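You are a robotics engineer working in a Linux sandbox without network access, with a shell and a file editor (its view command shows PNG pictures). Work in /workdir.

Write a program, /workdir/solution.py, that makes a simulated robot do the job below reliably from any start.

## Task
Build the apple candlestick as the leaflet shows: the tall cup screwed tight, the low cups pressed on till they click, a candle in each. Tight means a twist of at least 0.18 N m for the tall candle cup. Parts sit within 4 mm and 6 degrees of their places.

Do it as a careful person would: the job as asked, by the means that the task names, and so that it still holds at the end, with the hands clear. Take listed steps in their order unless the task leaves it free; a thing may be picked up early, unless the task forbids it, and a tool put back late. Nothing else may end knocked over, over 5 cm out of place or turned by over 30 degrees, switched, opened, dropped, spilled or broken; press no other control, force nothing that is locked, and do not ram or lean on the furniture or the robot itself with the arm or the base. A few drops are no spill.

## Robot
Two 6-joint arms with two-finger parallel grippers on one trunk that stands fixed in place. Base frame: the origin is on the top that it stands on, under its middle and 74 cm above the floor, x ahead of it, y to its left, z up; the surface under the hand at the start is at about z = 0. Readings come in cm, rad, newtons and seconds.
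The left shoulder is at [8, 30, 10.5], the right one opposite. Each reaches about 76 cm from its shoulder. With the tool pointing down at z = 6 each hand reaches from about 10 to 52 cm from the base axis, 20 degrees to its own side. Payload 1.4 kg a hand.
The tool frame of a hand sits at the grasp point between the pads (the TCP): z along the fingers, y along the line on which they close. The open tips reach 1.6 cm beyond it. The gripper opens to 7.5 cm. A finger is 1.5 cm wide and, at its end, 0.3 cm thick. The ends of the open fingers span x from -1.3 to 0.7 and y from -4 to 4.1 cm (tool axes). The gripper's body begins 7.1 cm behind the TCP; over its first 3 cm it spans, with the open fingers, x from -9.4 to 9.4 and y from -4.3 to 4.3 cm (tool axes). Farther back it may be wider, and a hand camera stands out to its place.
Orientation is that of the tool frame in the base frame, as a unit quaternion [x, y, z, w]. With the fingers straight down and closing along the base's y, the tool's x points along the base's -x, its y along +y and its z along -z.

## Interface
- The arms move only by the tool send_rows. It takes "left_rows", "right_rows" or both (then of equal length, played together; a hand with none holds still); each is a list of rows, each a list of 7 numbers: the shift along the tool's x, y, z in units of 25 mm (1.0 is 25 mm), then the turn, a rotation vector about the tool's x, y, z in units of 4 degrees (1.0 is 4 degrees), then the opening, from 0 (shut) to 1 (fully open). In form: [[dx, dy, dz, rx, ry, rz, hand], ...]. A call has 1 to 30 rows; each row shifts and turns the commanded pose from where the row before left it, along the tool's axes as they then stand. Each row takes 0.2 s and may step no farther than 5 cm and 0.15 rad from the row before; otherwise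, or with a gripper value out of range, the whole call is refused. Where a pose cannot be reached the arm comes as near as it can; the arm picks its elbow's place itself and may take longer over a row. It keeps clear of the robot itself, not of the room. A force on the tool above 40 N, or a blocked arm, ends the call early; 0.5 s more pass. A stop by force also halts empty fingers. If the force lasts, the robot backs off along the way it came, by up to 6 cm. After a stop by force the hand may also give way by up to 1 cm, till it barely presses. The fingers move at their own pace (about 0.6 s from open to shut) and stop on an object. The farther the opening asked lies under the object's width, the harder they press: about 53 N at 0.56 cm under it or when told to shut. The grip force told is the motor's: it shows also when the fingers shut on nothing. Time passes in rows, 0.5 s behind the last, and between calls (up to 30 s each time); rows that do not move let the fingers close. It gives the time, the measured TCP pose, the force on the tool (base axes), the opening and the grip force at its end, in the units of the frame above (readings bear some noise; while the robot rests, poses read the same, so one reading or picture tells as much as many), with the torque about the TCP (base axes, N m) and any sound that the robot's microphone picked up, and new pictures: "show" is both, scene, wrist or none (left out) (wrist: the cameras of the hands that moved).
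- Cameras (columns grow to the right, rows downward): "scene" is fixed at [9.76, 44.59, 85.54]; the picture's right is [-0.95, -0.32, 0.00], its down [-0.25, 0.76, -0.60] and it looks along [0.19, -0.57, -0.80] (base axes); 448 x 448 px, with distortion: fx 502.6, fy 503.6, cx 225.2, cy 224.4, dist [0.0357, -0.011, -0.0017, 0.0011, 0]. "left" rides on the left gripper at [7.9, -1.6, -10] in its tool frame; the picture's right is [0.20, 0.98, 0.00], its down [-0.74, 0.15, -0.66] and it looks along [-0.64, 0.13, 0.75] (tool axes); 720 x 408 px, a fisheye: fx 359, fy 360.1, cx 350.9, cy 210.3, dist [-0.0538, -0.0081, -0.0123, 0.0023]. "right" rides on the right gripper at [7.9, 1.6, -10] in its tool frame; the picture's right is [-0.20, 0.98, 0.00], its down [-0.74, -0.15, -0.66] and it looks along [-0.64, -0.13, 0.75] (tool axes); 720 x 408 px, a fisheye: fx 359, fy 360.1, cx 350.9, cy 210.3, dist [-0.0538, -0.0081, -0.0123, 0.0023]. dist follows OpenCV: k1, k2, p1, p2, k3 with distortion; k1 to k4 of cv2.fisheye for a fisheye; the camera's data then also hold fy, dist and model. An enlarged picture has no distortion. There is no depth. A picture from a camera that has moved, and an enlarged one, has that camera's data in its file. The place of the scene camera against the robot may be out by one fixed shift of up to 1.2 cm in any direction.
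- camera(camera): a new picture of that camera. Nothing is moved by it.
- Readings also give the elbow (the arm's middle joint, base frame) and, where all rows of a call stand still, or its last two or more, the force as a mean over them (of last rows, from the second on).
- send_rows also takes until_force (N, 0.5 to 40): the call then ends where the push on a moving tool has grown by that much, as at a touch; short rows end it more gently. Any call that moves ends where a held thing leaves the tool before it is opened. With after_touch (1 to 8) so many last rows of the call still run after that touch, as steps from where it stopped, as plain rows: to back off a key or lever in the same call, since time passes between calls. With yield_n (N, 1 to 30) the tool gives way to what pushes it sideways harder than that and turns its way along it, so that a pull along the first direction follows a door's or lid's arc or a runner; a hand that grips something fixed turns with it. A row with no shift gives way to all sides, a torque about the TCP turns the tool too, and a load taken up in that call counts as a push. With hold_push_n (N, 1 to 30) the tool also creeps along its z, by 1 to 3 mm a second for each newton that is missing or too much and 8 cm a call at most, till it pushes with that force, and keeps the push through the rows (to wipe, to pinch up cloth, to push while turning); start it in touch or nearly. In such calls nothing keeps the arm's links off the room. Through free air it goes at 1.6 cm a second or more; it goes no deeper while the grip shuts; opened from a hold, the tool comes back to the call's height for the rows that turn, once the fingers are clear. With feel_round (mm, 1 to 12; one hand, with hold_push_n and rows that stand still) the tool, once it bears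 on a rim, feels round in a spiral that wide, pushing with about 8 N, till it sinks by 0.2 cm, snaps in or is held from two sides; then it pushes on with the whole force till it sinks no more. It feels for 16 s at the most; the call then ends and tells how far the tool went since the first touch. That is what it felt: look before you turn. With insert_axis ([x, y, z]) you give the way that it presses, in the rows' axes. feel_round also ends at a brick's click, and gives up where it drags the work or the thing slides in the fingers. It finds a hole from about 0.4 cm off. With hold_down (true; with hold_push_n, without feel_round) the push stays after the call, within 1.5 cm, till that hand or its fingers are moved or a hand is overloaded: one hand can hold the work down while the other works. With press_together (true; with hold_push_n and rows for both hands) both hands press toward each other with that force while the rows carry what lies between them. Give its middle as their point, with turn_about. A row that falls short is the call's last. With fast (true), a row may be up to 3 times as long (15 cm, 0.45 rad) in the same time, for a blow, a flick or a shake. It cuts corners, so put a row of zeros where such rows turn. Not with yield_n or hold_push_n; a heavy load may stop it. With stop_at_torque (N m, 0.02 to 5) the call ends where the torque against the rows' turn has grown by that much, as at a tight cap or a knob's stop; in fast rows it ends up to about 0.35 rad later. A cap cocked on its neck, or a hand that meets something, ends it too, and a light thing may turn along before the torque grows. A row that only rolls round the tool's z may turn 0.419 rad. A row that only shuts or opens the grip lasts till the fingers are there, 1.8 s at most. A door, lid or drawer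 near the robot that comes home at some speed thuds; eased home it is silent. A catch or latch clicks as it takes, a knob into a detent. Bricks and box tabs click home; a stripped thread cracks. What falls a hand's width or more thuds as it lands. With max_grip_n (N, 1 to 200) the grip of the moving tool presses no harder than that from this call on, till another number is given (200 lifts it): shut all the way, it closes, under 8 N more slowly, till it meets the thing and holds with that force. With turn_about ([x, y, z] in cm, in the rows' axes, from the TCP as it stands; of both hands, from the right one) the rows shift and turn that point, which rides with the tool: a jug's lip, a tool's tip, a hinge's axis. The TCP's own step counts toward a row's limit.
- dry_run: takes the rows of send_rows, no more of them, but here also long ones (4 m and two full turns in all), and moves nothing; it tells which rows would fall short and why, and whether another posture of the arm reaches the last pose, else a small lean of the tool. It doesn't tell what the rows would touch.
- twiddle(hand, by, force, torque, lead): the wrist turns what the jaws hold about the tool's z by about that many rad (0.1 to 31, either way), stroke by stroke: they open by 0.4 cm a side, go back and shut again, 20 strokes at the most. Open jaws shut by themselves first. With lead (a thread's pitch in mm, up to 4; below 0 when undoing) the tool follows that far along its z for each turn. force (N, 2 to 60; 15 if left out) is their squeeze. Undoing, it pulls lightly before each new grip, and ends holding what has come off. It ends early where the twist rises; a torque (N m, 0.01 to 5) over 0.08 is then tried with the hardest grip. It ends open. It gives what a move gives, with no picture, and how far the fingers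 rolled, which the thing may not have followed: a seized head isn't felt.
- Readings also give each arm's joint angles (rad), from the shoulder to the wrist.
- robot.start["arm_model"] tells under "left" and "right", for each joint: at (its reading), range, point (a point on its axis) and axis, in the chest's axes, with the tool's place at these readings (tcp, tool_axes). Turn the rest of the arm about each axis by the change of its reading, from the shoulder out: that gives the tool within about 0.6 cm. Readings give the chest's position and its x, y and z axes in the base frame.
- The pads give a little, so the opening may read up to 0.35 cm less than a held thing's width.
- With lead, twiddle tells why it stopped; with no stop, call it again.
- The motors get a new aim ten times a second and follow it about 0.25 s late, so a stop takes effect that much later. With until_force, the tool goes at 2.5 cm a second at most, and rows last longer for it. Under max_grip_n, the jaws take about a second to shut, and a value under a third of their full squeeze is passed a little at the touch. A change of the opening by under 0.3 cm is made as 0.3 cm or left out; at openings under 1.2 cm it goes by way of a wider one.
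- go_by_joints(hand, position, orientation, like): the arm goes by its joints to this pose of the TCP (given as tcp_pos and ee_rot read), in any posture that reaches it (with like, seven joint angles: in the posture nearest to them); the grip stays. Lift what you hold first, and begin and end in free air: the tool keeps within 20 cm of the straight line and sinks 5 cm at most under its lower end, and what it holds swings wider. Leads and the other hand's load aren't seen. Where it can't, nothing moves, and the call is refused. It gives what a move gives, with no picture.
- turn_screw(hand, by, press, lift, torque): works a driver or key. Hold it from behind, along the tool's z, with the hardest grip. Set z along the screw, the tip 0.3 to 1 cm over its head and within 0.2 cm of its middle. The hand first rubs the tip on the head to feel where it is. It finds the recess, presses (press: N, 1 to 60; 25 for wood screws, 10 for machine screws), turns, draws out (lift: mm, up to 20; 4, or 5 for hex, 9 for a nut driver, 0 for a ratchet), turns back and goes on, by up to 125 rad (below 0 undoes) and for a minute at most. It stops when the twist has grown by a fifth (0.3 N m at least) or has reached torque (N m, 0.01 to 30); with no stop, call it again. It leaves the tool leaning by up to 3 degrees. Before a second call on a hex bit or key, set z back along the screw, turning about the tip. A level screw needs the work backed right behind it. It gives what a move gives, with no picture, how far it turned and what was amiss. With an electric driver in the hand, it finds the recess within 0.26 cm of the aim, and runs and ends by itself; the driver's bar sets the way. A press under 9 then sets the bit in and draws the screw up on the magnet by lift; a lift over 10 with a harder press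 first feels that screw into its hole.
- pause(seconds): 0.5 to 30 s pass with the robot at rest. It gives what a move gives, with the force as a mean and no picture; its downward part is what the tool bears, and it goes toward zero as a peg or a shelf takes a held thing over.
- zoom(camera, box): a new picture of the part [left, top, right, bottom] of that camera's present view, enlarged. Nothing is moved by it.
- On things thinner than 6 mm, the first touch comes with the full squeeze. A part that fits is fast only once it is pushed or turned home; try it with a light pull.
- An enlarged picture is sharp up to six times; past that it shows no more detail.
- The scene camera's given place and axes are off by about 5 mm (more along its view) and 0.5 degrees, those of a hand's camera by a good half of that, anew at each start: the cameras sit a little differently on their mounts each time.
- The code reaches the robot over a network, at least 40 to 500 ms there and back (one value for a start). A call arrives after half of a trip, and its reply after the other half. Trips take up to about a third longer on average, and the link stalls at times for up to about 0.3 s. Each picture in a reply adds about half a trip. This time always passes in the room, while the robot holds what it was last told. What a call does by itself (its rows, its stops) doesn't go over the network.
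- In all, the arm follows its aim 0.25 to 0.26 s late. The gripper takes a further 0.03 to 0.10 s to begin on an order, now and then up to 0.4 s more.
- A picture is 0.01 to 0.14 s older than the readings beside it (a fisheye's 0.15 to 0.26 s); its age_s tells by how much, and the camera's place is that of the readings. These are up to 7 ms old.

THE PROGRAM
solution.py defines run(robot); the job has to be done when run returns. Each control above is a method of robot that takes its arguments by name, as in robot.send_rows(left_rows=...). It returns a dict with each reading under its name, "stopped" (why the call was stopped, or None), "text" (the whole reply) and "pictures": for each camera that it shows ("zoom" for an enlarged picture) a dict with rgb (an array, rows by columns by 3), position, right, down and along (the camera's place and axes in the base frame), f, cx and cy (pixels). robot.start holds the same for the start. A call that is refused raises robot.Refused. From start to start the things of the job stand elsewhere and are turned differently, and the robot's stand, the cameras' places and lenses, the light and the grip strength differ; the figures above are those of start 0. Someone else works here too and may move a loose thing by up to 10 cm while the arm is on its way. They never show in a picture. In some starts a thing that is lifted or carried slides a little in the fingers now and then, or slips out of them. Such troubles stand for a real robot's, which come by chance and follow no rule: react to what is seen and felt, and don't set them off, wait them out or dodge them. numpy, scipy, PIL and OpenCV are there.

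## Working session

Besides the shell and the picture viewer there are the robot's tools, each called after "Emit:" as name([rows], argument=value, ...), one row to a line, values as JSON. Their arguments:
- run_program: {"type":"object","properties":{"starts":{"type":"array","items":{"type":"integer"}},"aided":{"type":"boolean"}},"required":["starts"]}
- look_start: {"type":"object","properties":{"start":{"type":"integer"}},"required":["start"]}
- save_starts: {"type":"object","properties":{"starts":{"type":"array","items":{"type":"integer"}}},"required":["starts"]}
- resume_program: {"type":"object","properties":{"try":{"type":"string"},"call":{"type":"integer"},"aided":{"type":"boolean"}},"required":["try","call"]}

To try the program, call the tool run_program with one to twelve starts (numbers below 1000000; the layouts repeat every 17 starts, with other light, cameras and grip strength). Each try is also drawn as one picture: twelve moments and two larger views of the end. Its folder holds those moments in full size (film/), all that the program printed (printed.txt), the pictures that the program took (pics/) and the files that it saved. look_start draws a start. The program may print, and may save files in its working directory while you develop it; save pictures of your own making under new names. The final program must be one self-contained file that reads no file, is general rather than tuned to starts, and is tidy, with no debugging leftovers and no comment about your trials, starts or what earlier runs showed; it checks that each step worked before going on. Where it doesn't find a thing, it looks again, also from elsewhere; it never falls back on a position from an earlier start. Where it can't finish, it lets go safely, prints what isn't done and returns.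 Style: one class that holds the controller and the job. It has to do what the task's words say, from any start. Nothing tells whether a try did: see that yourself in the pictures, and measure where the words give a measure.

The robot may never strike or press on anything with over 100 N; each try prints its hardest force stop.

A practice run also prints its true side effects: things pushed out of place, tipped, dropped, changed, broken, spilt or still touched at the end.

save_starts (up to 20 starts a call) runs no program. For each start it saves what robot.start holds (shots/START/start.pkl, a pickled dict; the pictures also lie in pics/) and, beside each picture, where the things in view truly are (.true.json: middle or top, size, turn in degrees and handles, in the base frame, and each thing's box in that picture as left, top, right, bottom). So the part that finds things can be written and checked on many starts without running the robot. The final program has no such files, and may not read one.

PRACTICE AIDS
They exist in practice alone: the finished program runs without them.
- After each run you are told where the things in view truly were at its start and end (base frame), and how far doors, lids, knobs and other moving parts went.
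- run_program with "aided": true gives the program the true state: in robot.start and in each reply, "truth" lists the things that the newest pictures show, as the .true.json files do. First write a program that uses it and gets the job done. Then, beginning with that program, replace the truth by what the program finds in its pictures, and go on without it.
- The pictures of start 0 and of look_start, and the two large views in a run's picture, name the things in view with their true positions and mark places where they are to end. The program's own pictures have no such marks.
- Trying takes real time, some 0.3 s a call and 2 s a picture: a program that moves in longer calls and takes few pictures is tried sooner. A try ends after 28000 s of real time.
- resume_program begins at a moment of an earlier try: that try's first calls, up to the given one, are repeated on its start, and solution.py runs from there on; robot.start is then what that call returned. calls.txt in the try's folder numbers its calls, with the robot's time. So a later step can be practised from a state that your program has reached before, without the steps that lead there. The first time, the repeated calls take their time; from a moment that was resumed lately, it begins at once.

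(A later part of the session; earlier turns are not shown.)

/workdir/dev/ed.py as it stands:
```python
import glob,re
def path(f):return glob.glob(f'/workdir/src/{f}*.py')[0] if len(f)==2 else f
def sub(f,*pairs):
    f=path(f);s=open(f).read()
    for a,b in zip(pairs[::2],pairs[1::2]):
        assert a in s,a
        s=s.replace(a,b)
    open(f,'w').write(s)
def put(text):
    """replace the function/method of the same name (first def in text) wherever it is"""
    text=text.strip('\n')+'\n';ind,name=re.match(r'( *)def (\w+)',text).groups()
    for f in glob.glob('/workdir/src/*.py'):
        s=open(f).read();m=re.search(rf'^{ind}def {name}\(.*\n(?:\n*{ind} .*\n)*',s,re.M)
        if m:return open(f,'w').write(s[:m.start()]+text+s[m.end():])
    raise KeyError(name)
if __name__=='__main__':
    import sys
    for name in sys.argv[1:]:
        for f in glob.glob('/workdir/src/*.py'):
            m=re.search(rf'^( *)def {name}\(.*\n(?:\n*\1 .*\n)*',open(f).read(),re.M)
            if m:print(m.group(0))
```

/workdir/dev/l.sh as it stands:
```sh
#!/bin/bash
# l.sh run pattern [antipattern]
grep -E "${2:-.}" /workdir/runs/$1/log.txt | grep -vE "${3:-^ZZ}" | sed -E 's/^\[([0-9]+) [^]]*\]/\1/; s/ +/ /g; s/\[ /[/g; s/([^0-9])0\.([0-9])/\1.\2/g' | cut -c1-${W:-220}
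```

```bash
cd /workdir && W=190 dev/l.sh 032_start116 "plan|raise|shove|TESTDROP|inspect|back out|TEXT|search" "got at|snap" | awk '$1<330 || $1>1100' | head -64
```

```text
58 search ((board [31.3 6.01 -.18] .62) (board [32.25 26.69 -.29] .34) (board [31.32 5.99 -.19] .60))
58 search ((foot [33.43 5.89 8.9 ] .64) (foot [33.43 5.93 8.82] .57) (foot [33.78 5.65 8.66] .32))
58 search ((candle [39.14 -11.1 6.06] .64) (candle [38.88 -16.62 6.04] .64) (candle [32.71 -19.19 6.13] .62) (candle [33.26 -8.1 6.11] .66) (candle [33.02 -13.63 6.07] .59) (candle [41.83 -5
58 search ((red bead [17.68 37.55 2.58] .63) (red bead [17.52 37.49 2.75] .57) (red bead [19.09 36.68 3.78] .17))
58 search ((low cup [27.56 -12.33 2.8 ] .60) (yellow bead [10.79 14.42 2.39] .72) (low cup [16.06 -15.4 1.63] .56) (low cup [27.86 -5.33 2.86] .61) (tall cup [34.64 -25.28 2.65] .60) (yellow
58 search ((long bar [43.82 5.05 2.22] .58) (long bar [15.6 5.81 1.66] .01) (long bar [35.4 -7.62 2.25] .15))
58 search ((short bar [33.78 25.95 2.31] .52) (short bar [38.85 16.77 2.24] .22) (short bar [15.72 -9.22 1.83] .05))
65 inspect red bead [.73 .62] [0. -.16 .04] tilt 46.76
65 shove left [17.39 41.35 2.16] [17.93 37.18 2.16] [-.11 -.39 -.91]
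85 search ((red bead [16.66 34.34 2.41] .81) (red bead [16.66 34.35 2.39] .80) (red bead [16.66 34.34 2.4 ] .79))
89 inspect red bead [.68 .71] [-.03 .04 .27] tilt 63.87
89 shove left [16.56 38.43 2.34] [17.5 31.29 2.34] [-.29 -.29 -.91]
111 search ((red bead [17.18 27.82 2.46] .78) (red bead [17.18 27.82 2.46] .77) (red bead [17.18 27.82 2.45] .77))
115 inspect red bead [.67 .67] [-.13 .09 .18] tilt 81.60
115 plan red bead left cost 12.71 from [17.05 27.91 2.64] lean 108.00 to [23.5 16.25 4.24] 3.20 5.40
145 search ((red bead [23.04 18.49 3.89] .80) (red bead [23.03 18.5 3.9 ] .79) (red bead [22.95 18.79 3.87] .56))
150 inspect red bead [.88 .82] [.12 -.02 -.04] tilt 102.97
150 plan red bead left cost 2.55 from [23.16 18.47 3.85] lean 54.00 to [33.39 5.9 3.35] 3.20 5.40
197 plan long bar left cost 1.98 from [43.82 5.05 2.22] lean 45.00 to [33.44 5.72 7.77] 3.20 2.80
262 inspect yellow bead [.84 .86] [.02 .03 -.16] tilt 178.75
262 plan yellow bead right cost 10.75 from [10.81 14.45 2.23] lean 150.00 to [23.5 16.25 4.24] 3.20 5.40
269 TEXT right hand out of reach, approached as far as the arm can: row 5 (row 5: the arm would meet the robot's body; short by .3 cm and .0 rad)
269 raise the right arm stopped short: out of reach
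278 inspect yellow bead [.84 .86] [.49 -.03 .03] tilt 178.72
278 plan yellow bead right cost 11.31 from [10.84 14.45 2.23] lean 138.00 to [22. -34.75 3.04] 3.20 5.40
312 search ((yellow bead [21.24 -34.79 2.36] .88) (yellow bead [21.25 -34.79 2.36] .88))
318 inspect yellow bead [.9 .87] [-.17 -.01 .12] tilt 63.03
318 plan yellow bead right cost 1.84 from [21.08 -34.8 2.48] lean 48.00 to [33.28 5.88 9.54] 3.20 5.40
319 back out .79 1.80 [.25 .43 .87]
1132 plan candle left cost 1.45 from [33.02 -13.63 6.07] lean 54.00 to [39.45 4.39 16.92] 3.20 2.00
1143 back out .44 1.98 [0. 0. 1.]
1175 plan candle left cost 1.37 from [32.71 -19.19 6.13] lean 54.00 to [33.57 5.76 18.7 ] 3.20 2.00
1188 TESTDROP candle [38.34 -8.38 23.79]
1189 TEXT heard: thud
1190 raise test drop
1191 raise the candle isn't where it was
1204 search ((candle [30.05 49.08 5.74] .02) (candle [46.65 56.37 5.59] .14) (candle [43.37 2.07 4.34] .01))
1258 search ((candle [43.38 -58.21 4.37] .01) (candle [17.21 -57.66 3.85] .02) (candle [21.29 -57.93 4.38] .02))
1271 search ((candle [65.03 43.91 6.29] .00) (candle [62.34 40.31 6.05] .00) (candle [60.01 38.55 4.77] .05))
1283 search ((candle [62.1 -43.48 6.16] .00) (candle [65.1 2.85 6.02] .12) (candle [45.63 -.64 .73] .66))
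1283 plan candle left cost 1.59 from [38.88 -16.62 6.04] lean 54.00 to [33.57 5.76 18.7 ] 3.20 2.00
1295 back out .23 2.07 [0. 0. 1.]
1331 plan candle left cost 1.44 from [39.14 -11.1 6.06] lean 42.00 to [34.68 14.34 10.66] 3.20 2.00
1345 back out .95 1.71 [0. 0. 1.]
1378 plan candle right cost 1.30 from [33.26 -8.1 6.11] lean 42.00 to [31.89 -3.03 10.75] 3.20 2.00
1431 inspect candle [.89 .55] [.05 1.28 -.28] tilt 90.80
1438 inspect candle [.64 .69] [.25 -.52 .22] tilt 86.52
1444 inspect candle [.5 .89] [.14 .75 -.06] tilt 89.36
1450 inspect candle [.67 .67] [-.22 -.83 .14] tilt 86.50
1456 inspect candle [.58 .9 ] [.17 .85 -.15] tilt 89.06
1462 inspect candle [.46 .91] [.05 .03 .04] tilt 89.19
1469 inspect candle [.61 .68] [-.11 -.95 -.05] tilt 89.19
1476 inspect candle [.85 .84] [-.45 .94 -.3 ] tilt 89.58
1484 inspect candle [.69 .92] [.5 .09 .42] tilt 88.79
1491 inspect candle [.7 .92] [-.15 -.25 .01] tilt 88.98
1497 inspect candle [.62 .92] [.02 .03 -.04] tilt 89.01
1503 inspect candle [.6 .67] [.08 -.71 -.09] tilt 88.11
1509 inspect candle [.6 .66] [.01 -.01 .03] tilt 88.35
1515 inspect candle [.71 .91] [.01 .83 .01] tilt 88.93
1521 inspect candle [.54 .9 ] [.02 -.02 .03] tilt 89.17
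1527 inspect candle [.66 .9 ] [-.01 .04 -.01] tilt 88.83
1533 inspect candle [.53 .92] [.04 -.04 -.02] tilt 89.30
1539 inspect candle [.71 .93] [-.02 .04 -.01] tilt 88.80
1545 inspect candle [.52 .92] [.03 -0. -.02] tilt 89.05
```

```bash
cd /workdir; ls; ls runs | tail -12; df -h . | tail -1; free -m
```

```text
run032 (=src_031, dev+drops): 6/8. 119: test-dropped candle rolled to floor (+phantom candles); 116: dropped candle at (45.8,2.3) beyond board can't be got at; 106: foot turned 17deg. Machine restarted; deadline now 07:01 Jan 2
dev
pics
runs
shots
solution.py
src
src_022
src_025
src_028
src_029
src_030
src_031
start0
030_start51
030_start53
030_start63
030_start65
032_start103
032_start104
032_start106
032_start109
032_start112
032_start114
032_start116
032_start119
/dev/vda        252G  5.4G   76G   7% /
               total        used        free      shared  buff/cache   available
Mem:            3984         365        2449          13        1419        3619
Swap:              0           0           0
```

```bash
cd /workdir; cat dev/l.sh; W=220 dev/l.sh 032_start106 "tall|screw|level|turn|again" | head -60
```

```text
#!/bin/bash
# l.sh run pattern [antipattern]
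grep -E "${2:-.}" /workdir/runs/$1/log.txt | grep -vE "${3:-^ZZ}" | sed -E 's/^\[([0-9]+) [^]]*\]/\1/; s/ +/ /g; s/\[ /[/g; s/([^0-9])0\.([0-9])/\1.\2/g' | cut -c1-${W:-220}
58 search ((low cup [27.96 -14.56 2.62] .57) (low cup [33.86 -14.58 2.52] .57) (yellow bead [24.79 19.89 3.36] .74) (yellow bead [24.81 19.73 3.51] .59) (low cup [33.55 -7.61 2.55] .57) (tall cup [28.06 -29.84 1.91] .58)
301 SAVED tall cup
308 inspect tall cup [.77 .85] [-.12 .15 .01] tilt 56.90
308 plan tall cup right cost 4.72 from [27.94 -29.69 1.92] lean 60.00 to [38.25 4.03 15.37] 3.20 2.70
312 track (tall cup .77 [.77] [165] [-.02 -.18 .02] [-.09 .52 .02])
314 track (tall cup .73 [.73] [121] [-.02 -0. .01] [.09 .18 .06])
319 track (tall cup .82 [.82] [143] [-.18 -.03 .06] [-1.41 .99 .71])
328 track (tall cup .71 [.75 .66 .71] [105 126 113] [-0. .03 -.02] [-1.21 .12 -4.04]) (foot .51 [.55 .49 .51] [174 225 240] [-.18 .1 -.27] [-.08 .05 -.58])
336 track (tall cup .71 [.71 .71] [110 116] [-0. .02 0. ] [.3 -.02 -.14]) (foot .51 [.51 .51] [163 240] [.03 -.01 .01] [-.01 .01 .33])
340 track (tall cup .68 [.69 .67] [108 117] [0. .07 -0. ] [1.1 .13 -.24]) (foot .52 [.52 .53] [107 186] [.12 -.16 -.08] [-.02 .12 -.16])
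345 turn 20 20 .09 .48 [.16 .13 .4 ] [.5 -1.7 4.5] 
346 turn 40 40 .08 .47 [.16 .15 .43] [1.2 .2 4.6] 
347 turn 60 60 .06 .47 [.18 .15 .42] [-1.1 -.9 3. ] 
348 turn 80 80 .02 .46 [.24 .1 .45] [-1.1 -.5 2.6] 
349 turn 100 100 .04 .45 [.27 .03 .49] [-.3 -1.6 2.5] 
350 turn 105 105 .00 .45 [.26 .03 .53] [-.1 .1 2.5] 
355 track (tall cup .73 [.73] [161] [.03 -.01 .05] [-.12 -.03 .01])
359 turn 125 20 .06 .44 [-.01 .29 .5 ] [.5 -1.3 4.8] 
360 turn 145 40 .03 .44 [.04 .33 .49] [-.4 -.6 4.4] 
361 turn 165 60 -.02 .43 [.15 .34 .5 ] [-.2 -.5 3.8] 
362 turn 185 80 .03 .42 [.2 .27 .56] [-1.2 -1.2 3.7] 
363 turn 205 100 -.01 .42 [.31 .2 .57] [-1.3 -1.6 3. ] 
364 turn 210 105 -.06 .41 [.32 .17 .59] [-.9 -2.1 3.4] 
369 track (tall cup .79 [.79] [158] [.01 .02 .03] [.11 -.09 .01])
373 turn 230 20 .05 .41 [.04 .27 .4 ] [-.2 -1.2 5.2] 
374 turn 250 40 .04 .40 [.06 .31 .41] [-1.2 -.4 3.5] 
375 turn 270 60 .05 .39 [.14 .32 .41] [-1.9 -.8 2.6] 
376 turn 290 80 .01 .39 [.2 .24 .45] [-1.7 -1.9 2.5] 
377 turn 310 100 -.01 .38 [.3 .17 .48] [-.8 -1.1 3.2] 
378 turn 315 105 -.01 .38 [.3 .16 .47] [-1.1 -1.2 2.9] 
383 track (tall cup .74 [.74] [160] [-.01 .01 .03] [-.08 -.14 .01])
387 turn 335 20 .06 .37 [.12 .15 .32] [.4 -.6 3. ] 
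388 turn 355 40 .04 .36 [.12 .17 .3 ] [.1 .4 4.2] 
389 turn 375 60 .02 .36 [.18 .17 .32] [-.5 -1.1 3.2] 
390 turn 395 80 -.02 .35 [.26 .15 .37] [.6 .3 3.4] 
391 turn 415 100 -.00 .34 [.31 .09 .4 ] [.6 -1.3 3.4] 
392 turn 420 105 .02 .34 [.29 .05 .39] [.8 -1.4 2.8] 
397 track (tall cup .75 [.75] [159] [.03 -.01 .02] [-.02 -.02 .01])
401 turn 440 20 .09 .33 [.05 .27 .13] [-.3 0. 5.1] 
402 turn 460 40 .08 .33 [.1 .33 .13] [-.1 -.5 3.8] 
403 turn 480 60 .04 .32 [.16 .33 .14] [-1.1 -1.8 2.8] 
404 turn 500 80 -.01 .31 [.24 .29 .15] [.1 -1.2 2.5] 
405 turn 520 100 -.00 .31 [.3 -.02 .21] [0. -1.2 3.3] 
406 turn 525 105 .01 .31 [.32 -.01 .19] [.9 -1.9 3.5] 
411 track (tall cup .72 [.72] [125] [-.03 .02 .05] [.11 -.09 .01])
415 turn 545 20 .04 .30 [.06 .2 .18] [.5 .3 4.4] 
416 turn 565 40 .01 .29 [.06 .24 .18] [.8 1. 4.7] 
417 turn 585 60 -.01 .28 [.15 .25 .2 ] [-.6 -.7 3.7] 
418 turn 605 80 .04 .28 [.23 .2 .21] [-.4 0. 1.9] 
419 turn 625 100 -.02 .27 [.25 .13 .24] [.4 -.4 3.1] 
420 turn 630 105 -.04 .27 [.28 .13 .22] [-.5 -1. 2.9] 
425 track (tall cup .71 [.71] [125] [.03 .01 .04] [.11 -.13 .01])
429 turn 650 20 .07 .26 [.12 .17 .13] [.9 .3 4.3] 
430 turn 670 40 .08 .25 [.17 .21 .18] [1.1 .5 4.4] 
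431 turn 690 60 .03 .25 [.16 .21 .15] [.7 -1.3 2.7] 
432 turn 710 80 .05 .24 [.24 .15 .21] [.3 -.9 2.4] 
433 turn 730 100 .02 .23 [.28 .1 .23] [-.1 -.8 2.4] 
434 turn 735 105 .01 .23 [.29 .09 .24] [.7 -.7 2.4] 
439 track (tall cup .70 [.7] [125] [0. -.01 .04] [.07 -.12 0. ])
443 turn 755 20 .08 .23 [.18 .14 .13] [.7 1.7 4.5] 
```

```bash
cd /workdir; W=200 dev/l.sh 032_start106 "." "^\S* *\[[0-9]+ [^]]*\] (turn|track)" | awk '$1>=440 && $1<=800' | head -50; echo ----; grep -n "" runs/032_start106/printed.txt | grep -iE "again|built|Not done|TESTDROP" | head; python3 dev/ed.py screw_home
```

```text
442 
443 
444 
445 
446 
447 
453 grip -.10
456 
457 
458 
459 
460 
461 
467 grip -.10
470 
471 
472 
473 
474 
475 
482 grip -.10
485 
487 
489 
491 
493 
495 
497 
499 
501 
503 
505 
507 
509 
511 
513 
515 
517 
519 
526 grip -.10
529 
531 
533 
535 
537 
539 
541 
543 
545 
547 
----
1:Trying again, as test drop.
2:Trying again, as the long bar isn't where it was.
3:Trying again, as test drop.
4:Trying again, as the candle isn't where it was.
5:The candlestick is built.
    def screw_home(self, joint):
        """Turns the cup down its thread, stroke by stroke. Tells whether it got tight.

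        Near the seat the hand pushes so firmly that the foot withstands more than the twist that is asked for.
        The cup is tight when the other hand sees the candlestick turn along all the same.
        """
        if not self.catch(joint, 0.4):
            return False
        joint.angle, joint.level = 0.0, self.height(joint)
        watcher, whole, was_down = self.other(joint.arm), combined(self.built()), joint.level < 0.15
        if not self.views_of(watcher, middle_of(whole)[None], 15, 1, 30 * DEG, self.parts,
                             joint.swept + moved(joint.swept, pose(at=-5 * Z))):
            raise Setback("the candlestick can't be watched")
        self.note("yaws", self.yaws())
        headings, twists = [], []
        self.note(""); total = 0
        while joint.level > -0.15:
            if joint.angle > joint.hold.stroke - DEG:
                self.go_back_for_stroke(joint)
            near = joint.level < 0.13 or bool(headings) or joint.angle > 0 and self.twist(joint) > TIGHT
            step = min((6 if near else 20) * DEG, joint.hold.stroke - joint.angle)
            joint.level -= PITCH * step / (2 * np.pi)
            self.note(""); total += step
            self.swing(joint, joint.angle + step, 10 if near else 4, TIGHT * near)
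            if near:
                view = self.close_view(watcher, middle_of(whole), 15)
                whole, = self.track([view], [whole], [[0.3, 0.3, 0.2, 0.01, 0.01, 0.08]],
                                    slack=0.01, coarsest=0.25, guesses=0)
                headings.append(heading((inv(joint.base.pose) @ whole.pose)[:3, 0]))
                twists.append(self.twist(joint))
            self.note("turn", round(total / DEG), round(joint.angle / DEG), self.twist(joint), joint.level, self.misfit(joint)[:3, 3], joint.arm.force, *[h / DEG for h in headings[-1:]], self.yaws() if near else "")
            if near and max(headings[-8:]) - headings[-1] > (2.5 if max(twists[-3:]) > 1.2 * TIGHT else 7) * DEG:
                break
        self.swing(joint, joint.angle, 0)
        if joint.level <= -0.15 and not was_down:
            raise Setback("the tall cup didn't get tight")
        return True
```

```bash
cd /workdir; awk -F'[][ ]+' '$2>=480 && $2<=760' runs/032_start106/log.txt | grep -vE "\] *$" | sed -E 's/^\[([0-9]+) [^]]*\]/\1/; s/ +/ /g; s/\[ /[/g; s/([^0-9])0\.([0-9])/\1.\2/g' | grep -v " track" | cut -c1-170 | head -90
```

```text
482 grip -.10
487 turn 1056 6 .12 .12 [-.17 .1 -.32] [1.2 -.2 9.7] 1.57 (None None None)
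489 turn 1062 12 .14 .12 [-.16 .15 -.32] [-.2 -.6 9.6] 1.51 (None None None)
491 turn 1068 18 .11 .12 [-.15 .18 -.33] [.4 -.7 9.7] 1.67 (None None None)
493 turn 1074 24 .12 .11 [-.21 .16 -.33] [1. .6 9.6] 1.70 (None None None)
495 turn 1080 30 .10 .11 [-.15 .23 -.32] [1.6 .6 10.4] 1.73 (None None None)
497 turn 1086 36 .10 .11 [-.12 .27 -.31] [-.7 .6 10.7] 1.67 (None None None)
499 turn 1092 42 .06 .11 [-.14 .25 -.32] [-.6 .6 10.5] 1.62 (None None None)
501 turn 1098 48 .02 .11 [-.1 .28 -.3 ] [-.4 .1 9.5] 1.63 (None None None)
503 turn 1104 54 .04 .10 [-.11 .29 -.3 ] [1.2 1.7 7.2] 1.60 (None None None)
505 turn 1110 60 .04 .10 [-.11 .26 -.3 ] [-2.2 -2.1 8.2] 1.57 (None None None)
507 turn 1116 66 -.01 .10 [-.08 .26 -.28] [-1.1 -.4 8.6] 1.65 (None None None)
509 turn 1122 72 -.09 .10 [-.02 .27 -.24] [-.8 .9 9. ] 1.67 (None None None)
511 turn 1128 78 .03 .10 [.01 .23 -.24] [-.8 -1.4 8.1] 1.65 (None None None)
513 turn 1134 84 -.06 .09 [.12 .27 -.19] [.5 -1.1 8.6] 1.62 (None None None)
515 turn 1140 90 -.09 .09 [.14 .21 -.18] [-1. -.2 9.8] 1.63 (None None None)
517 turn 1146 96 -.10 .09 [.19 .2 -.19] [.2 -.1 9.2] 1.59 (None None None)
519 turn 1152 102 -.03 .09 [.22 .2 -.19] [-.6 -.7 8.5] 1.63 (None None None)
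521 turn 1155 105 -.08 .09 [.27 .2 -.19] [1.3 .3 9.2] 1.65 (None None None)
526 grip -.10
531 turn 1161 6 .10 .08 [-.07 .13 -.29] [-.5 -1.2 10.4] 1.67 (None None None)
533 turn 1167 12 .05 .08 [-.08 .16 -.29] [-.8 .3 9.8] 1.61 (None None None)
535 turn 1173 18 .09 .08 [-.08 .21 -.32] [-.5 -.8 10.2] 1.61 (None None None)
537 turn 1179 24 .13 .08 [-.09 .23 -.32] [-.1 .2 10. ] 1.64 (None None None)
539 turn 1185 30 .06 .08 [-.1 .23 -.33] [.6 .6 10.7] 1.64 (None None None)
541 turn 1191 36 .01 .07 [-.13 .23 -.34] [-.9 -.4 10.3] 1.70 (None None None)
543 turn 1197 42 .02 .07 [-.08 .22 -.32] [-.9 -.4 9.7] 1.72 (None None None)
545 turn 1203 48 .01 .07 [.05 .08 -.31] [.4 .6 8.7] 1.71 (None None None)
547 turn 1209 54 -.05 .07 [.02 .18 -.34] [.7 .8 8.1] 1.67 (None None None)
549 turn 1215 60 .03 .07 [.02 .15 -.32] [-.9 .5 8.2] 1.63 (None None None)
551 turn 1221 66 .00 .06 [.07 .16 -.3 ] [-.1 -.1 9.3] 1.64 (None None None)
553 turn 1227 72 -.05 .06 [.04 .1 -.28] [.5 -.1 8.3] 1.63 (None None None)
555 turn 1233 78 -.02 .06 [.13 .11 -.25] [-.7 -.6 8.7] 1.61 (None None None)
557 turn 1239 84 -.05 .06 [.17 .09 -.22] [.3 -.6 10. ] 1.60 (None None None)
559 turn 1245 90 -.02 .06 [.17 .06 -.2 ] [.1 -.3 8.1] 1.64 (None None None)
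561 turn 1251 96 -.02 .05 [.19 .07 -.22] [1. -1.2 6.9] 1.62 (None None None)
563 turn 1257 102 -.08 .05 [.22 .01 -.18] [-.5 .1 7.5] 1.67 (None None None)
565 turn 1260 105 -.09 .05 [.24 .03 -.18] [1.2 -.4 9. ] 1.67 (None None None)
570 grip -.10
575 turn 1266 6 .04 .05 [-.05 .11 -.21] [.3 -1.8 9.6] 1.66 (None None None)
577 turn 1272 12 .05 .05 [-.09 .16 -.21] [-1.1 .7 9.8] 1.65 (None None None)
579 turn 1278 18 .05 .04 [-.04 .2 -.26] [-1.6 -.9 10.6] 1.59 (None None None)
581 turn 1284 24 .06 .04 [-.09 .18 -.23] [0. -.6 11.2] 1.61 (None None None)
583 turn 1290 30 .08 .04 [-.11 .19 -.29] [.6 .6 9.2] 1.59 (None None None)
585 turn 1296 36 .02 .04 [-.09 .22 -.28] [-.3 -.6 9.9] 1.56 (None None None)
587 turn 1302 42 .03 .04 [-.12 .22 -.24] [-.5 -.5 9.8] 1.62 (None None None)
589 turn 1308 48 .04 .03 [-.1 .24 -.21] [.6 1.1 9.6] 1.56 (None None None)
591 turn 1314 54 .05 .03 [-.1 .25 -.25] [-.2 0. 8.4] 1.55 (None None None)
593 turn 1320 60 .01 .03 [-.08 .27 -.24] [-1.8 -.3 9.2] 1.57 (None None None)
595 turn 1326 66 .01 .03 [-.06 .26 -.22] [-1. .2 8.8] 1.59 (None None None)
597 turn 1332 72 -.02 .02 [-.03 .23 -.18] [-1.6 .9 8.7] 1.59 (None None None)
599 turn 1338 78 -.03 .02 [.09 .05 -.22] [-.5 -.4 8. ] 1.59 (None None None)
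601 turn 1344 84 -.04 .02 [.14 .05 -.18] [.2 -.2 8.9] 1.63 (None None None)
603 turn 1350 90 -.03 .02 [.14 .02 -.15] [.6 -.1 8.1] 1.59 (None None None)
605 turn 1356 96 -.06 .02 [.22 .02 -.17] [.6 -.6 8.8] 1.58 (None None None)
607 turn 1362 102 -.06 .01 [.19 .03 -.14] [1.2 -.2 9.1] 1.61 (None None None)
609 turn 1365 105 -.08 .01 [.17 .04 -.13] [1.4 .7 8.2] 1.60 (None None None)
614 grip -.10
619 turn 1371 6 .08 .01 [.03 .09 -.08] [.1 .4 10.2] 1.61 (None None None)
621 turn 1377 12 .08 .01 [.04 .15 -.12] [.8 .5 10.5] 1.59 (None None None)
623 turn 1383 18 .10 .01 [.04 .17 -.12] [.4 -.6 10.6] 1.64 (None None None)
625 turn 1389 24 .05 .01 [.02 .17 -.1 ] [-.7 -.5 10. ] 1.60 (None None None)
627 turn 1395 30 .05 .00 [-.03 .12 -.1 ] [-1.6 0. 10.4] 1.54 (None None None)
629 turn 1401 36 .04 .00 [-.06 .14 -.11] [-.9 -.1 10.5] 1.53 (None None None)
631 turn 1407 42 .02 -.00 [-.02 .21 -.16] [-1.6 -1.2 9.3] 1.58 (None None None)
633 turn 1413 48 .01 -.00 [-.08 .17 -.09] [-.9 -.1 9.8] 1.59 (None None None)
635 turn 1419 54 -.01 -.01 [-.03 .19 -.1 ] [-.6 -.1 8.9] 1.58 (None None None)
637 turn 1425 60 -.02 -.01 [-.05 .2 -.11] [-1.1 -1.8 9.5] 1.55 (None None None)
639 turn 1431 66 .01 -.01 [-.02 .14 -.1 ] [-2.3 -.6 9.6] 1.55 (None None None)
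641 turn 1437 72 -.06 -.01 [.01 .1 -.04] [-1.8 -.3 10.8] 1.58 (None None None)
643 turn 1443 78 -.06 -.01 [.01 .13 -.06] [-.7 -.3 9. ] 1.59 (None None None)
645 turn 1449 84 -.08 -.02 [.05 .12 -.04] [-.9 -.8 8.9] 1.57 (None None None)
647 turn 1455 90 -.10 -.02 [.09 .1 0. ] [-1. -.3 9. ] 1.53 (None None None)
649 turn 1461 96 -.11 -.02 [.11 .08 -.01] [-.1 -.3 9.5] 1.59 (None None None)
651 turn 1467 102 -.06 -.02 [.18 .05 -.01] [-1.2 -.3 9.5] 1.56 (None None None)
653 turn 1470 105 -.08 -.02 [.15 .03 -.02] [-.8 .5 9.5] 1.52 (None None None)
658 grip -.10
663 turn 1476 6 .09 -.03 [-.05 .14 -.26] [.2 .4 9.7] 1.44 (None None None)
665 turn 1482 12 .14 -.03 [-.04 .19 -.3 ] [.1 -1.3 10.3] 1.29 (None None None)
667 turn 1488 18 .14 -.03 [-.01 .23 -.3 ] [1.3 -.3 9.4] 1.13 (None None None)
669 turn 1494 24 .12 -.03 [.01 .24 -.31] [-.3 -.7 9.3] 1.04 (None None None)
671 turn 1500 30 .19 -.03 [.01 .27 -.33] [-.3 -1.5 10.3] .98 (None None None)
673 turn 1506 36 .22 -.04 [.01 .29 -.32] [.1 -.6 9. ] .97 (None None None)
675 turn 1512 42 .22 -.04 [-.01 .31 -.3 ] [-.8 -.8 9.2] .89 (None None None)
677 turn 1518 48 .19 -.04 [-.08 .36 -.31] [-.4 -.2 10.2] .86 (None None None)
679 turn 1524 54 .05 -.04 [-.12 .29 -.33] [-2.1 -1.4 9.3] .78 (None None None)
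681 turn 1530 60 -.19 -.04 [-.08 .14 -.34] [-1.3 -.5 8.8] .86 (None None None)
683 turn 1536 66 .12 -.05 [.05 .16 -.33] [.3 -.6 9.6] .83 (None None None)
685 turn 1542 72 .31 -.05 [.05 .15 -.32] [.5 -.2 8.7] .83 (None None None)
687 turn 1548 78 .34 -.05 [.06 .11 -.25] [1.4 -.2 9.7] .77 (None None None)
```

```bash
cd /workdir; cat src/80_job.py
```

```text
    # ------------------------------------------------------------ the job

    def of_kind(self, *kinds):
        return [part for part in self.parts if part.kind in kinds]

    def free_seats(self, kind):
        """The places in the candlestick that a part of that kind can take next."""
        stack = [part for part in self.borne_by(self.foot) if part.done]
        if kind in STACK:
            quarters = self.foot.pose @ pose(spin(Z, np.array([0, np.pi / 2])), STACK[kind] * Z)
            along = self.of_kind("long bar")[0].pose[:3, 1] if kind == "short bar" else self.board.pose[:3, 0]
            seat = max(quarters, key=lambda frame: abs(frame[:3, 0] @ along))
            entry = self.foot.shape.height - STACK[kind]
            drops = (0.1, 1.2, 2.4) if "bead" in kind else (0,)
            return [make_place(seat, self.foot, entry, 1.5 * drop, beside=stack, threaded=kind == "tall cup", drop=drop)
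                    for drop in drops]
        if kind == "low cup":
            seats = [make_place(bar.pose @ pose(at=peg), bar, 0.9, steep=2.0)
                     for bar in self.of_kind("long bar", "short bar") for peg in bar.shape.pegs]
        else:
            seats = [make_place(cup.pose @ pose(at=(cup.shape.height - SOCKET_DEPTH) * Z), cup, SOCKET_DEPTH)
                     for cup in self.of_kind("tall cup", "low cup") if cup.done]
        seats = [seat for seat in seats if not any(part.done and norm((part.pose - seat.pose)[:3, 3]) < 3
                                                   for part in self.borne_by(seat.base))]
        return sorted(seats, key=lambda seat: -seat.pose[0, 3] - 0.2 * seat.pose[2, 3])[:1]

    def survey(self, move):
        """Wide views of the whole table from both hands."""
        views = []
        for arm in self.arms:
            self.set_opening(arm, 0)
            for q in SURVEY:
                with suppress(Setback):
                    move(arm, self.mirrored(arm, q), rest=3)
                    views.append(self.wide_view(arm))
            with suppress(Setback):
                move(arm, self.mirrored(arm, PARK))
        return views

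    def look_for(self, kind):
        """Looks for a missing part: where it is likeliest to be, then over the whole table, then spot by spot."""
        missing = [part for part in self.of_kind(kind) if part.pose is None]
        traces = [part.last_pose for part in missing] + [part.pose for part in self.of_kind("candle")]
        likeliest = next((frame for frame in traces if frame is not None), pose(at=30 * X))[:2, 3]
        spots = sorted(product((10, 28, 46), range(-40, 41, 20)), key=lambda spot: norm(spot - likeliest))
        for spot in [likeliest, None, *spots]:
            if spot is None:
                self.park_both()
                views = self.survey(self.travel)
            else:
                arm = self.nearest_arm(spot)
                self.park(self.other(arm))
                views = self.views_of(arm, np.array([[*spot, 2.5]]), 14, 5, 55 * DEG, self.parts)
            if len(views) > 1:
                self.find_missing(views)
            if any(part.pose is not None for part in missing):
                return
        raise Impasse(f"a {kind} can't be found")

    def get_ready(self):
        """Calibrates the arms, and finds the leaflet and the parts."""
        for arm in self.arms:
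            raised = pose(leaning(0, 20 * DEG), [*arm.tool[:2, 3], 20])
            with suppress(Setback):
                self.follow(arm, [inverse(arm.side, raised), self.mirrored(arm, PARK)])
        views = self.survey(self.follow)
        if not self.calibrate(views):
            views += self.survey(self.follow)
            if not self.calibrate(views):
                raise Impasse("the cameras show too little to calibrate the arms")
        self.balance_colours(views)
        self.furniture += self.leaflet_solid()
        self.find_missing(views)
        views.clear()
        for arm in self.arms:
            self.list_lookouts(arm)
        for part in (self.board, self.foot, *self.of_kind("candle")):
            if part.pose is None:
                self.look_for(part.kind)
        self.parts += [make_part("holder", pose(at=[*candle.pose[:2, 3], self.level + BOARD_TOP]))
                       for candle in self.of_kind("candle") if candle.pose[2, 2] > 0.9]

    def fetch(self, kind):
        """Picks up the handiest part of that kind, or else a neighbour that is in its way."""
        seats, loose = self.free_seats(kind), [part for part in self.of_kind(kind) if not part.done]
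        known = [part for part in loose if part.pose is not None]
        for part in known:
            offset = middle_of(part) - seats[0].pose[:3, 3]
            if norm(offset[:2]) < 1.2 and offset[2] > 0:
                part.place, part.base, part.felt_home = seats[0], seats[0].base, False
                return
        moves = list(filter(None, [self.plan_move(part, seats) for part in known]))
        if not moves and len(known) < len(loose):
            self.look_for(kind)
            return
        move = min(moves, key=lambda each: each.cost, default=None)
        if not move or "bead" in kind or "cup" in kind:
            part = move.part if move else known[self.setbacks % len(known)]
            self.inspect(part)
            move = self.plan_cramped_move(part, seats) or self.make_room(part)
            if not move:
                self.shove(part)
                return
        self.note("plan", move.part.kind, move.arm.name, "cost", move.cost, "from", middle_of(move.part), "lean", angle_between(move.hold.tool[:3, 2], -move.part.pose[:3, 2]) / DEG, "to", move.place.pose[:3, 3], move.lift, move.hold.width)
        move.part.place, move.part.tries = move.place, 0
        self.grasp(move.arm, move.part, move.hold)
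        self.glide(move.arm, shifted(move.arm.tool, move.lift * Z))

    def deliver(self, arm):
        """Takes the held part to its planned place, or to a spare one if its grip doesn't suit that."""
        part, place = arm.held, arm.held.place
        self.park(self.other(arm))
        self.check_grip(arm)
        part.tries += 1
        hold = None
        if part.tries <= 3 and (not place.base or place.base.pose is not None):
            place.pose = place.base.pose @ place.seat if place.base else place.pose
            _, hold = self.hold_at(arm, place)
        if not hold:
            options = [(*self.hold_at(arm, spare), spare) for spare in self.spare_places(part)]
            _, hold, place = min(options, default=[None] * 3, key=lambda option:
                                 option[0] + option[2].dislike + self.random.uniform(0, 0.5 * self.setbacks))
        if not hold:
            raise Setback(f"there is no place for the {part.kind}")
        part.place = place
        (self.join if place.base else self.set_down)(arm, place, hold)

    def finish(self, part):
        """Checks a part that has been left on its base, and takes hold of it again if it isn't home."""
        place = part.place
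        for arm in self.arms:
            if arm.held:
                self.let_go(arm)
        if place.threaded or not part.felt_home:
            self.review()
        if part.base.kind == "holder":
            part.base = None
        elif self.confirm(part) and (part.felt_home or "cup" not in part.kind):
            part.done = True
        else:
            place.pose = part.base.pose @ place.seat
            here = make_place(part.pose, part.base, steep=place.steep, beside=place.bases, threaded=place.threaded)
            rated = [(*self.holds(arm, part, here, grasps_for(part.kind)), arm) for arm in self.arms]
            costs, ways, arm = min(rated, key=lambda each: each[0].min() + self.random.uniform(0, 0.5 * self.setbacks))
            if not ways:
                raise Setback(f"the {part.kind} can't be grasped again")
            self.note("regrip", part.kind)
            self.grasp(arm, part, ways[costs.argmin()])
            self.join(arm, place, ways[costs.argmin()])

    def add(self, kind):
        """Adds a part of that kind to the candlestick, going on from where things are after each setback."""
        self.note("next"); self.save(kind)
        self.setbacks, count = 0, len(self.built())
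        for _ in range(40):
            try:
                while lost := self.lost_parts():
                    self.look_for(lost[0].kind)
                if put_on := [part for part in self.parts if part.base and not part.done]:
                    self.finish(put_on[0])
                elif carrying := [arm for arm in self.arms if arm.held]:
                    self.deliver(carrying[0])
                else:
                    self.fetch(kind)
                if len(self.built()) > count:
                    return
            except (Setback, self.robot.Refused, ValueError) as setback:
                self.note("SETBACK", setback, traceback.format_exc() if isinstance(setback, ValueError) else "")
                print(f"Trying again, as {setback}.")
                self.setbacks += 1
        raise Impasse(f"the {kind} wouldn't go on")

    def add_all(self, *kinds):
        for kind in kinds:
            while not all(part.done for part in self.of_kind(kind)):
                self.add(kind)

    def review(self):
        """Looks at the whole candlestick from both sides. A candle that seems amiss has to be confirmed anew."""
        views = []
        for arm in sorted(self.arms, key=lambda each: -each.tool[0, 3]):
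            self.park(self.other(arm))
            views += self.views_of(arm, apply(self.foot.pose, [13 * Z]), 17, 2, 25 * DEG, self.parts)
        if not views:
            raise Setback("the candlestick can't be looked at")
        self.align(views, np.array([0, -10, -20]) * DEG)
        for candle in self.of_kind("candle"):
            if candle.done:
                seen, cup = self.track(views, [candle, candle.base], [[0.3] * 3 + [0.04] * 3] * 2)
                misfit = (seen.pose - candle.pose - cup.pose + candle.base.pose)[:3, 3]
                candle.done = seen.score > 0.28 and norm(misfit) < 0.4
                self.note("review", seen.score, misfit)

    def build(self):
        """Takes the leaflet's steps in their order, then checks the whole and makes good what is amiss."""
        self.add_all(*STACK, "low cup", "candle")
        with suppress(Setback):
            self.review()
        self.add_all("candle")

    def withdraw(self):
        """Puts down what is held and takes both hands clear."""
        for arm, _ in product(self.arms, range(3)):
            with suppress(Setback, self.robot.Refused):
                if arm.held and not arm.held.base:
                    arm.held.tries = np.inf
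                    self.deliver(arm)
        for arm in sorted(self.arms, key=lambda each: each.tool[0, 3]):
            with suppress(Setback, self.robot.Refused):
                if arm.held and (arm.held.base or middle_of(arm.held)[2] < 8):
                    self.let_go(arm)
            for posture in (PARK, REST):
                with suppress(Setback, self.robot.Refused):
                    self.travel(arm, self.mirrored(arm, posture))

    def run(self):
        """Does the job. Whatever stops it, the hands are taken clear and the outcome is told."""
        try:
            self.get_ready()
            self.build()
        except Exception as trouble:
            self.note("STOPPED", traceback.format_exc())
            print(f"Stopped: {trouble}.")
        self.withdraw()
        missing = [part.kind for part in self.of_kind(*KIT[2:]) if not part.done]
        print("Not done: " + ", ".join(missing) + "." if missing else "The candlestick is built.")


def run(robot):
    CandlestickBuilder(robot).run()
```

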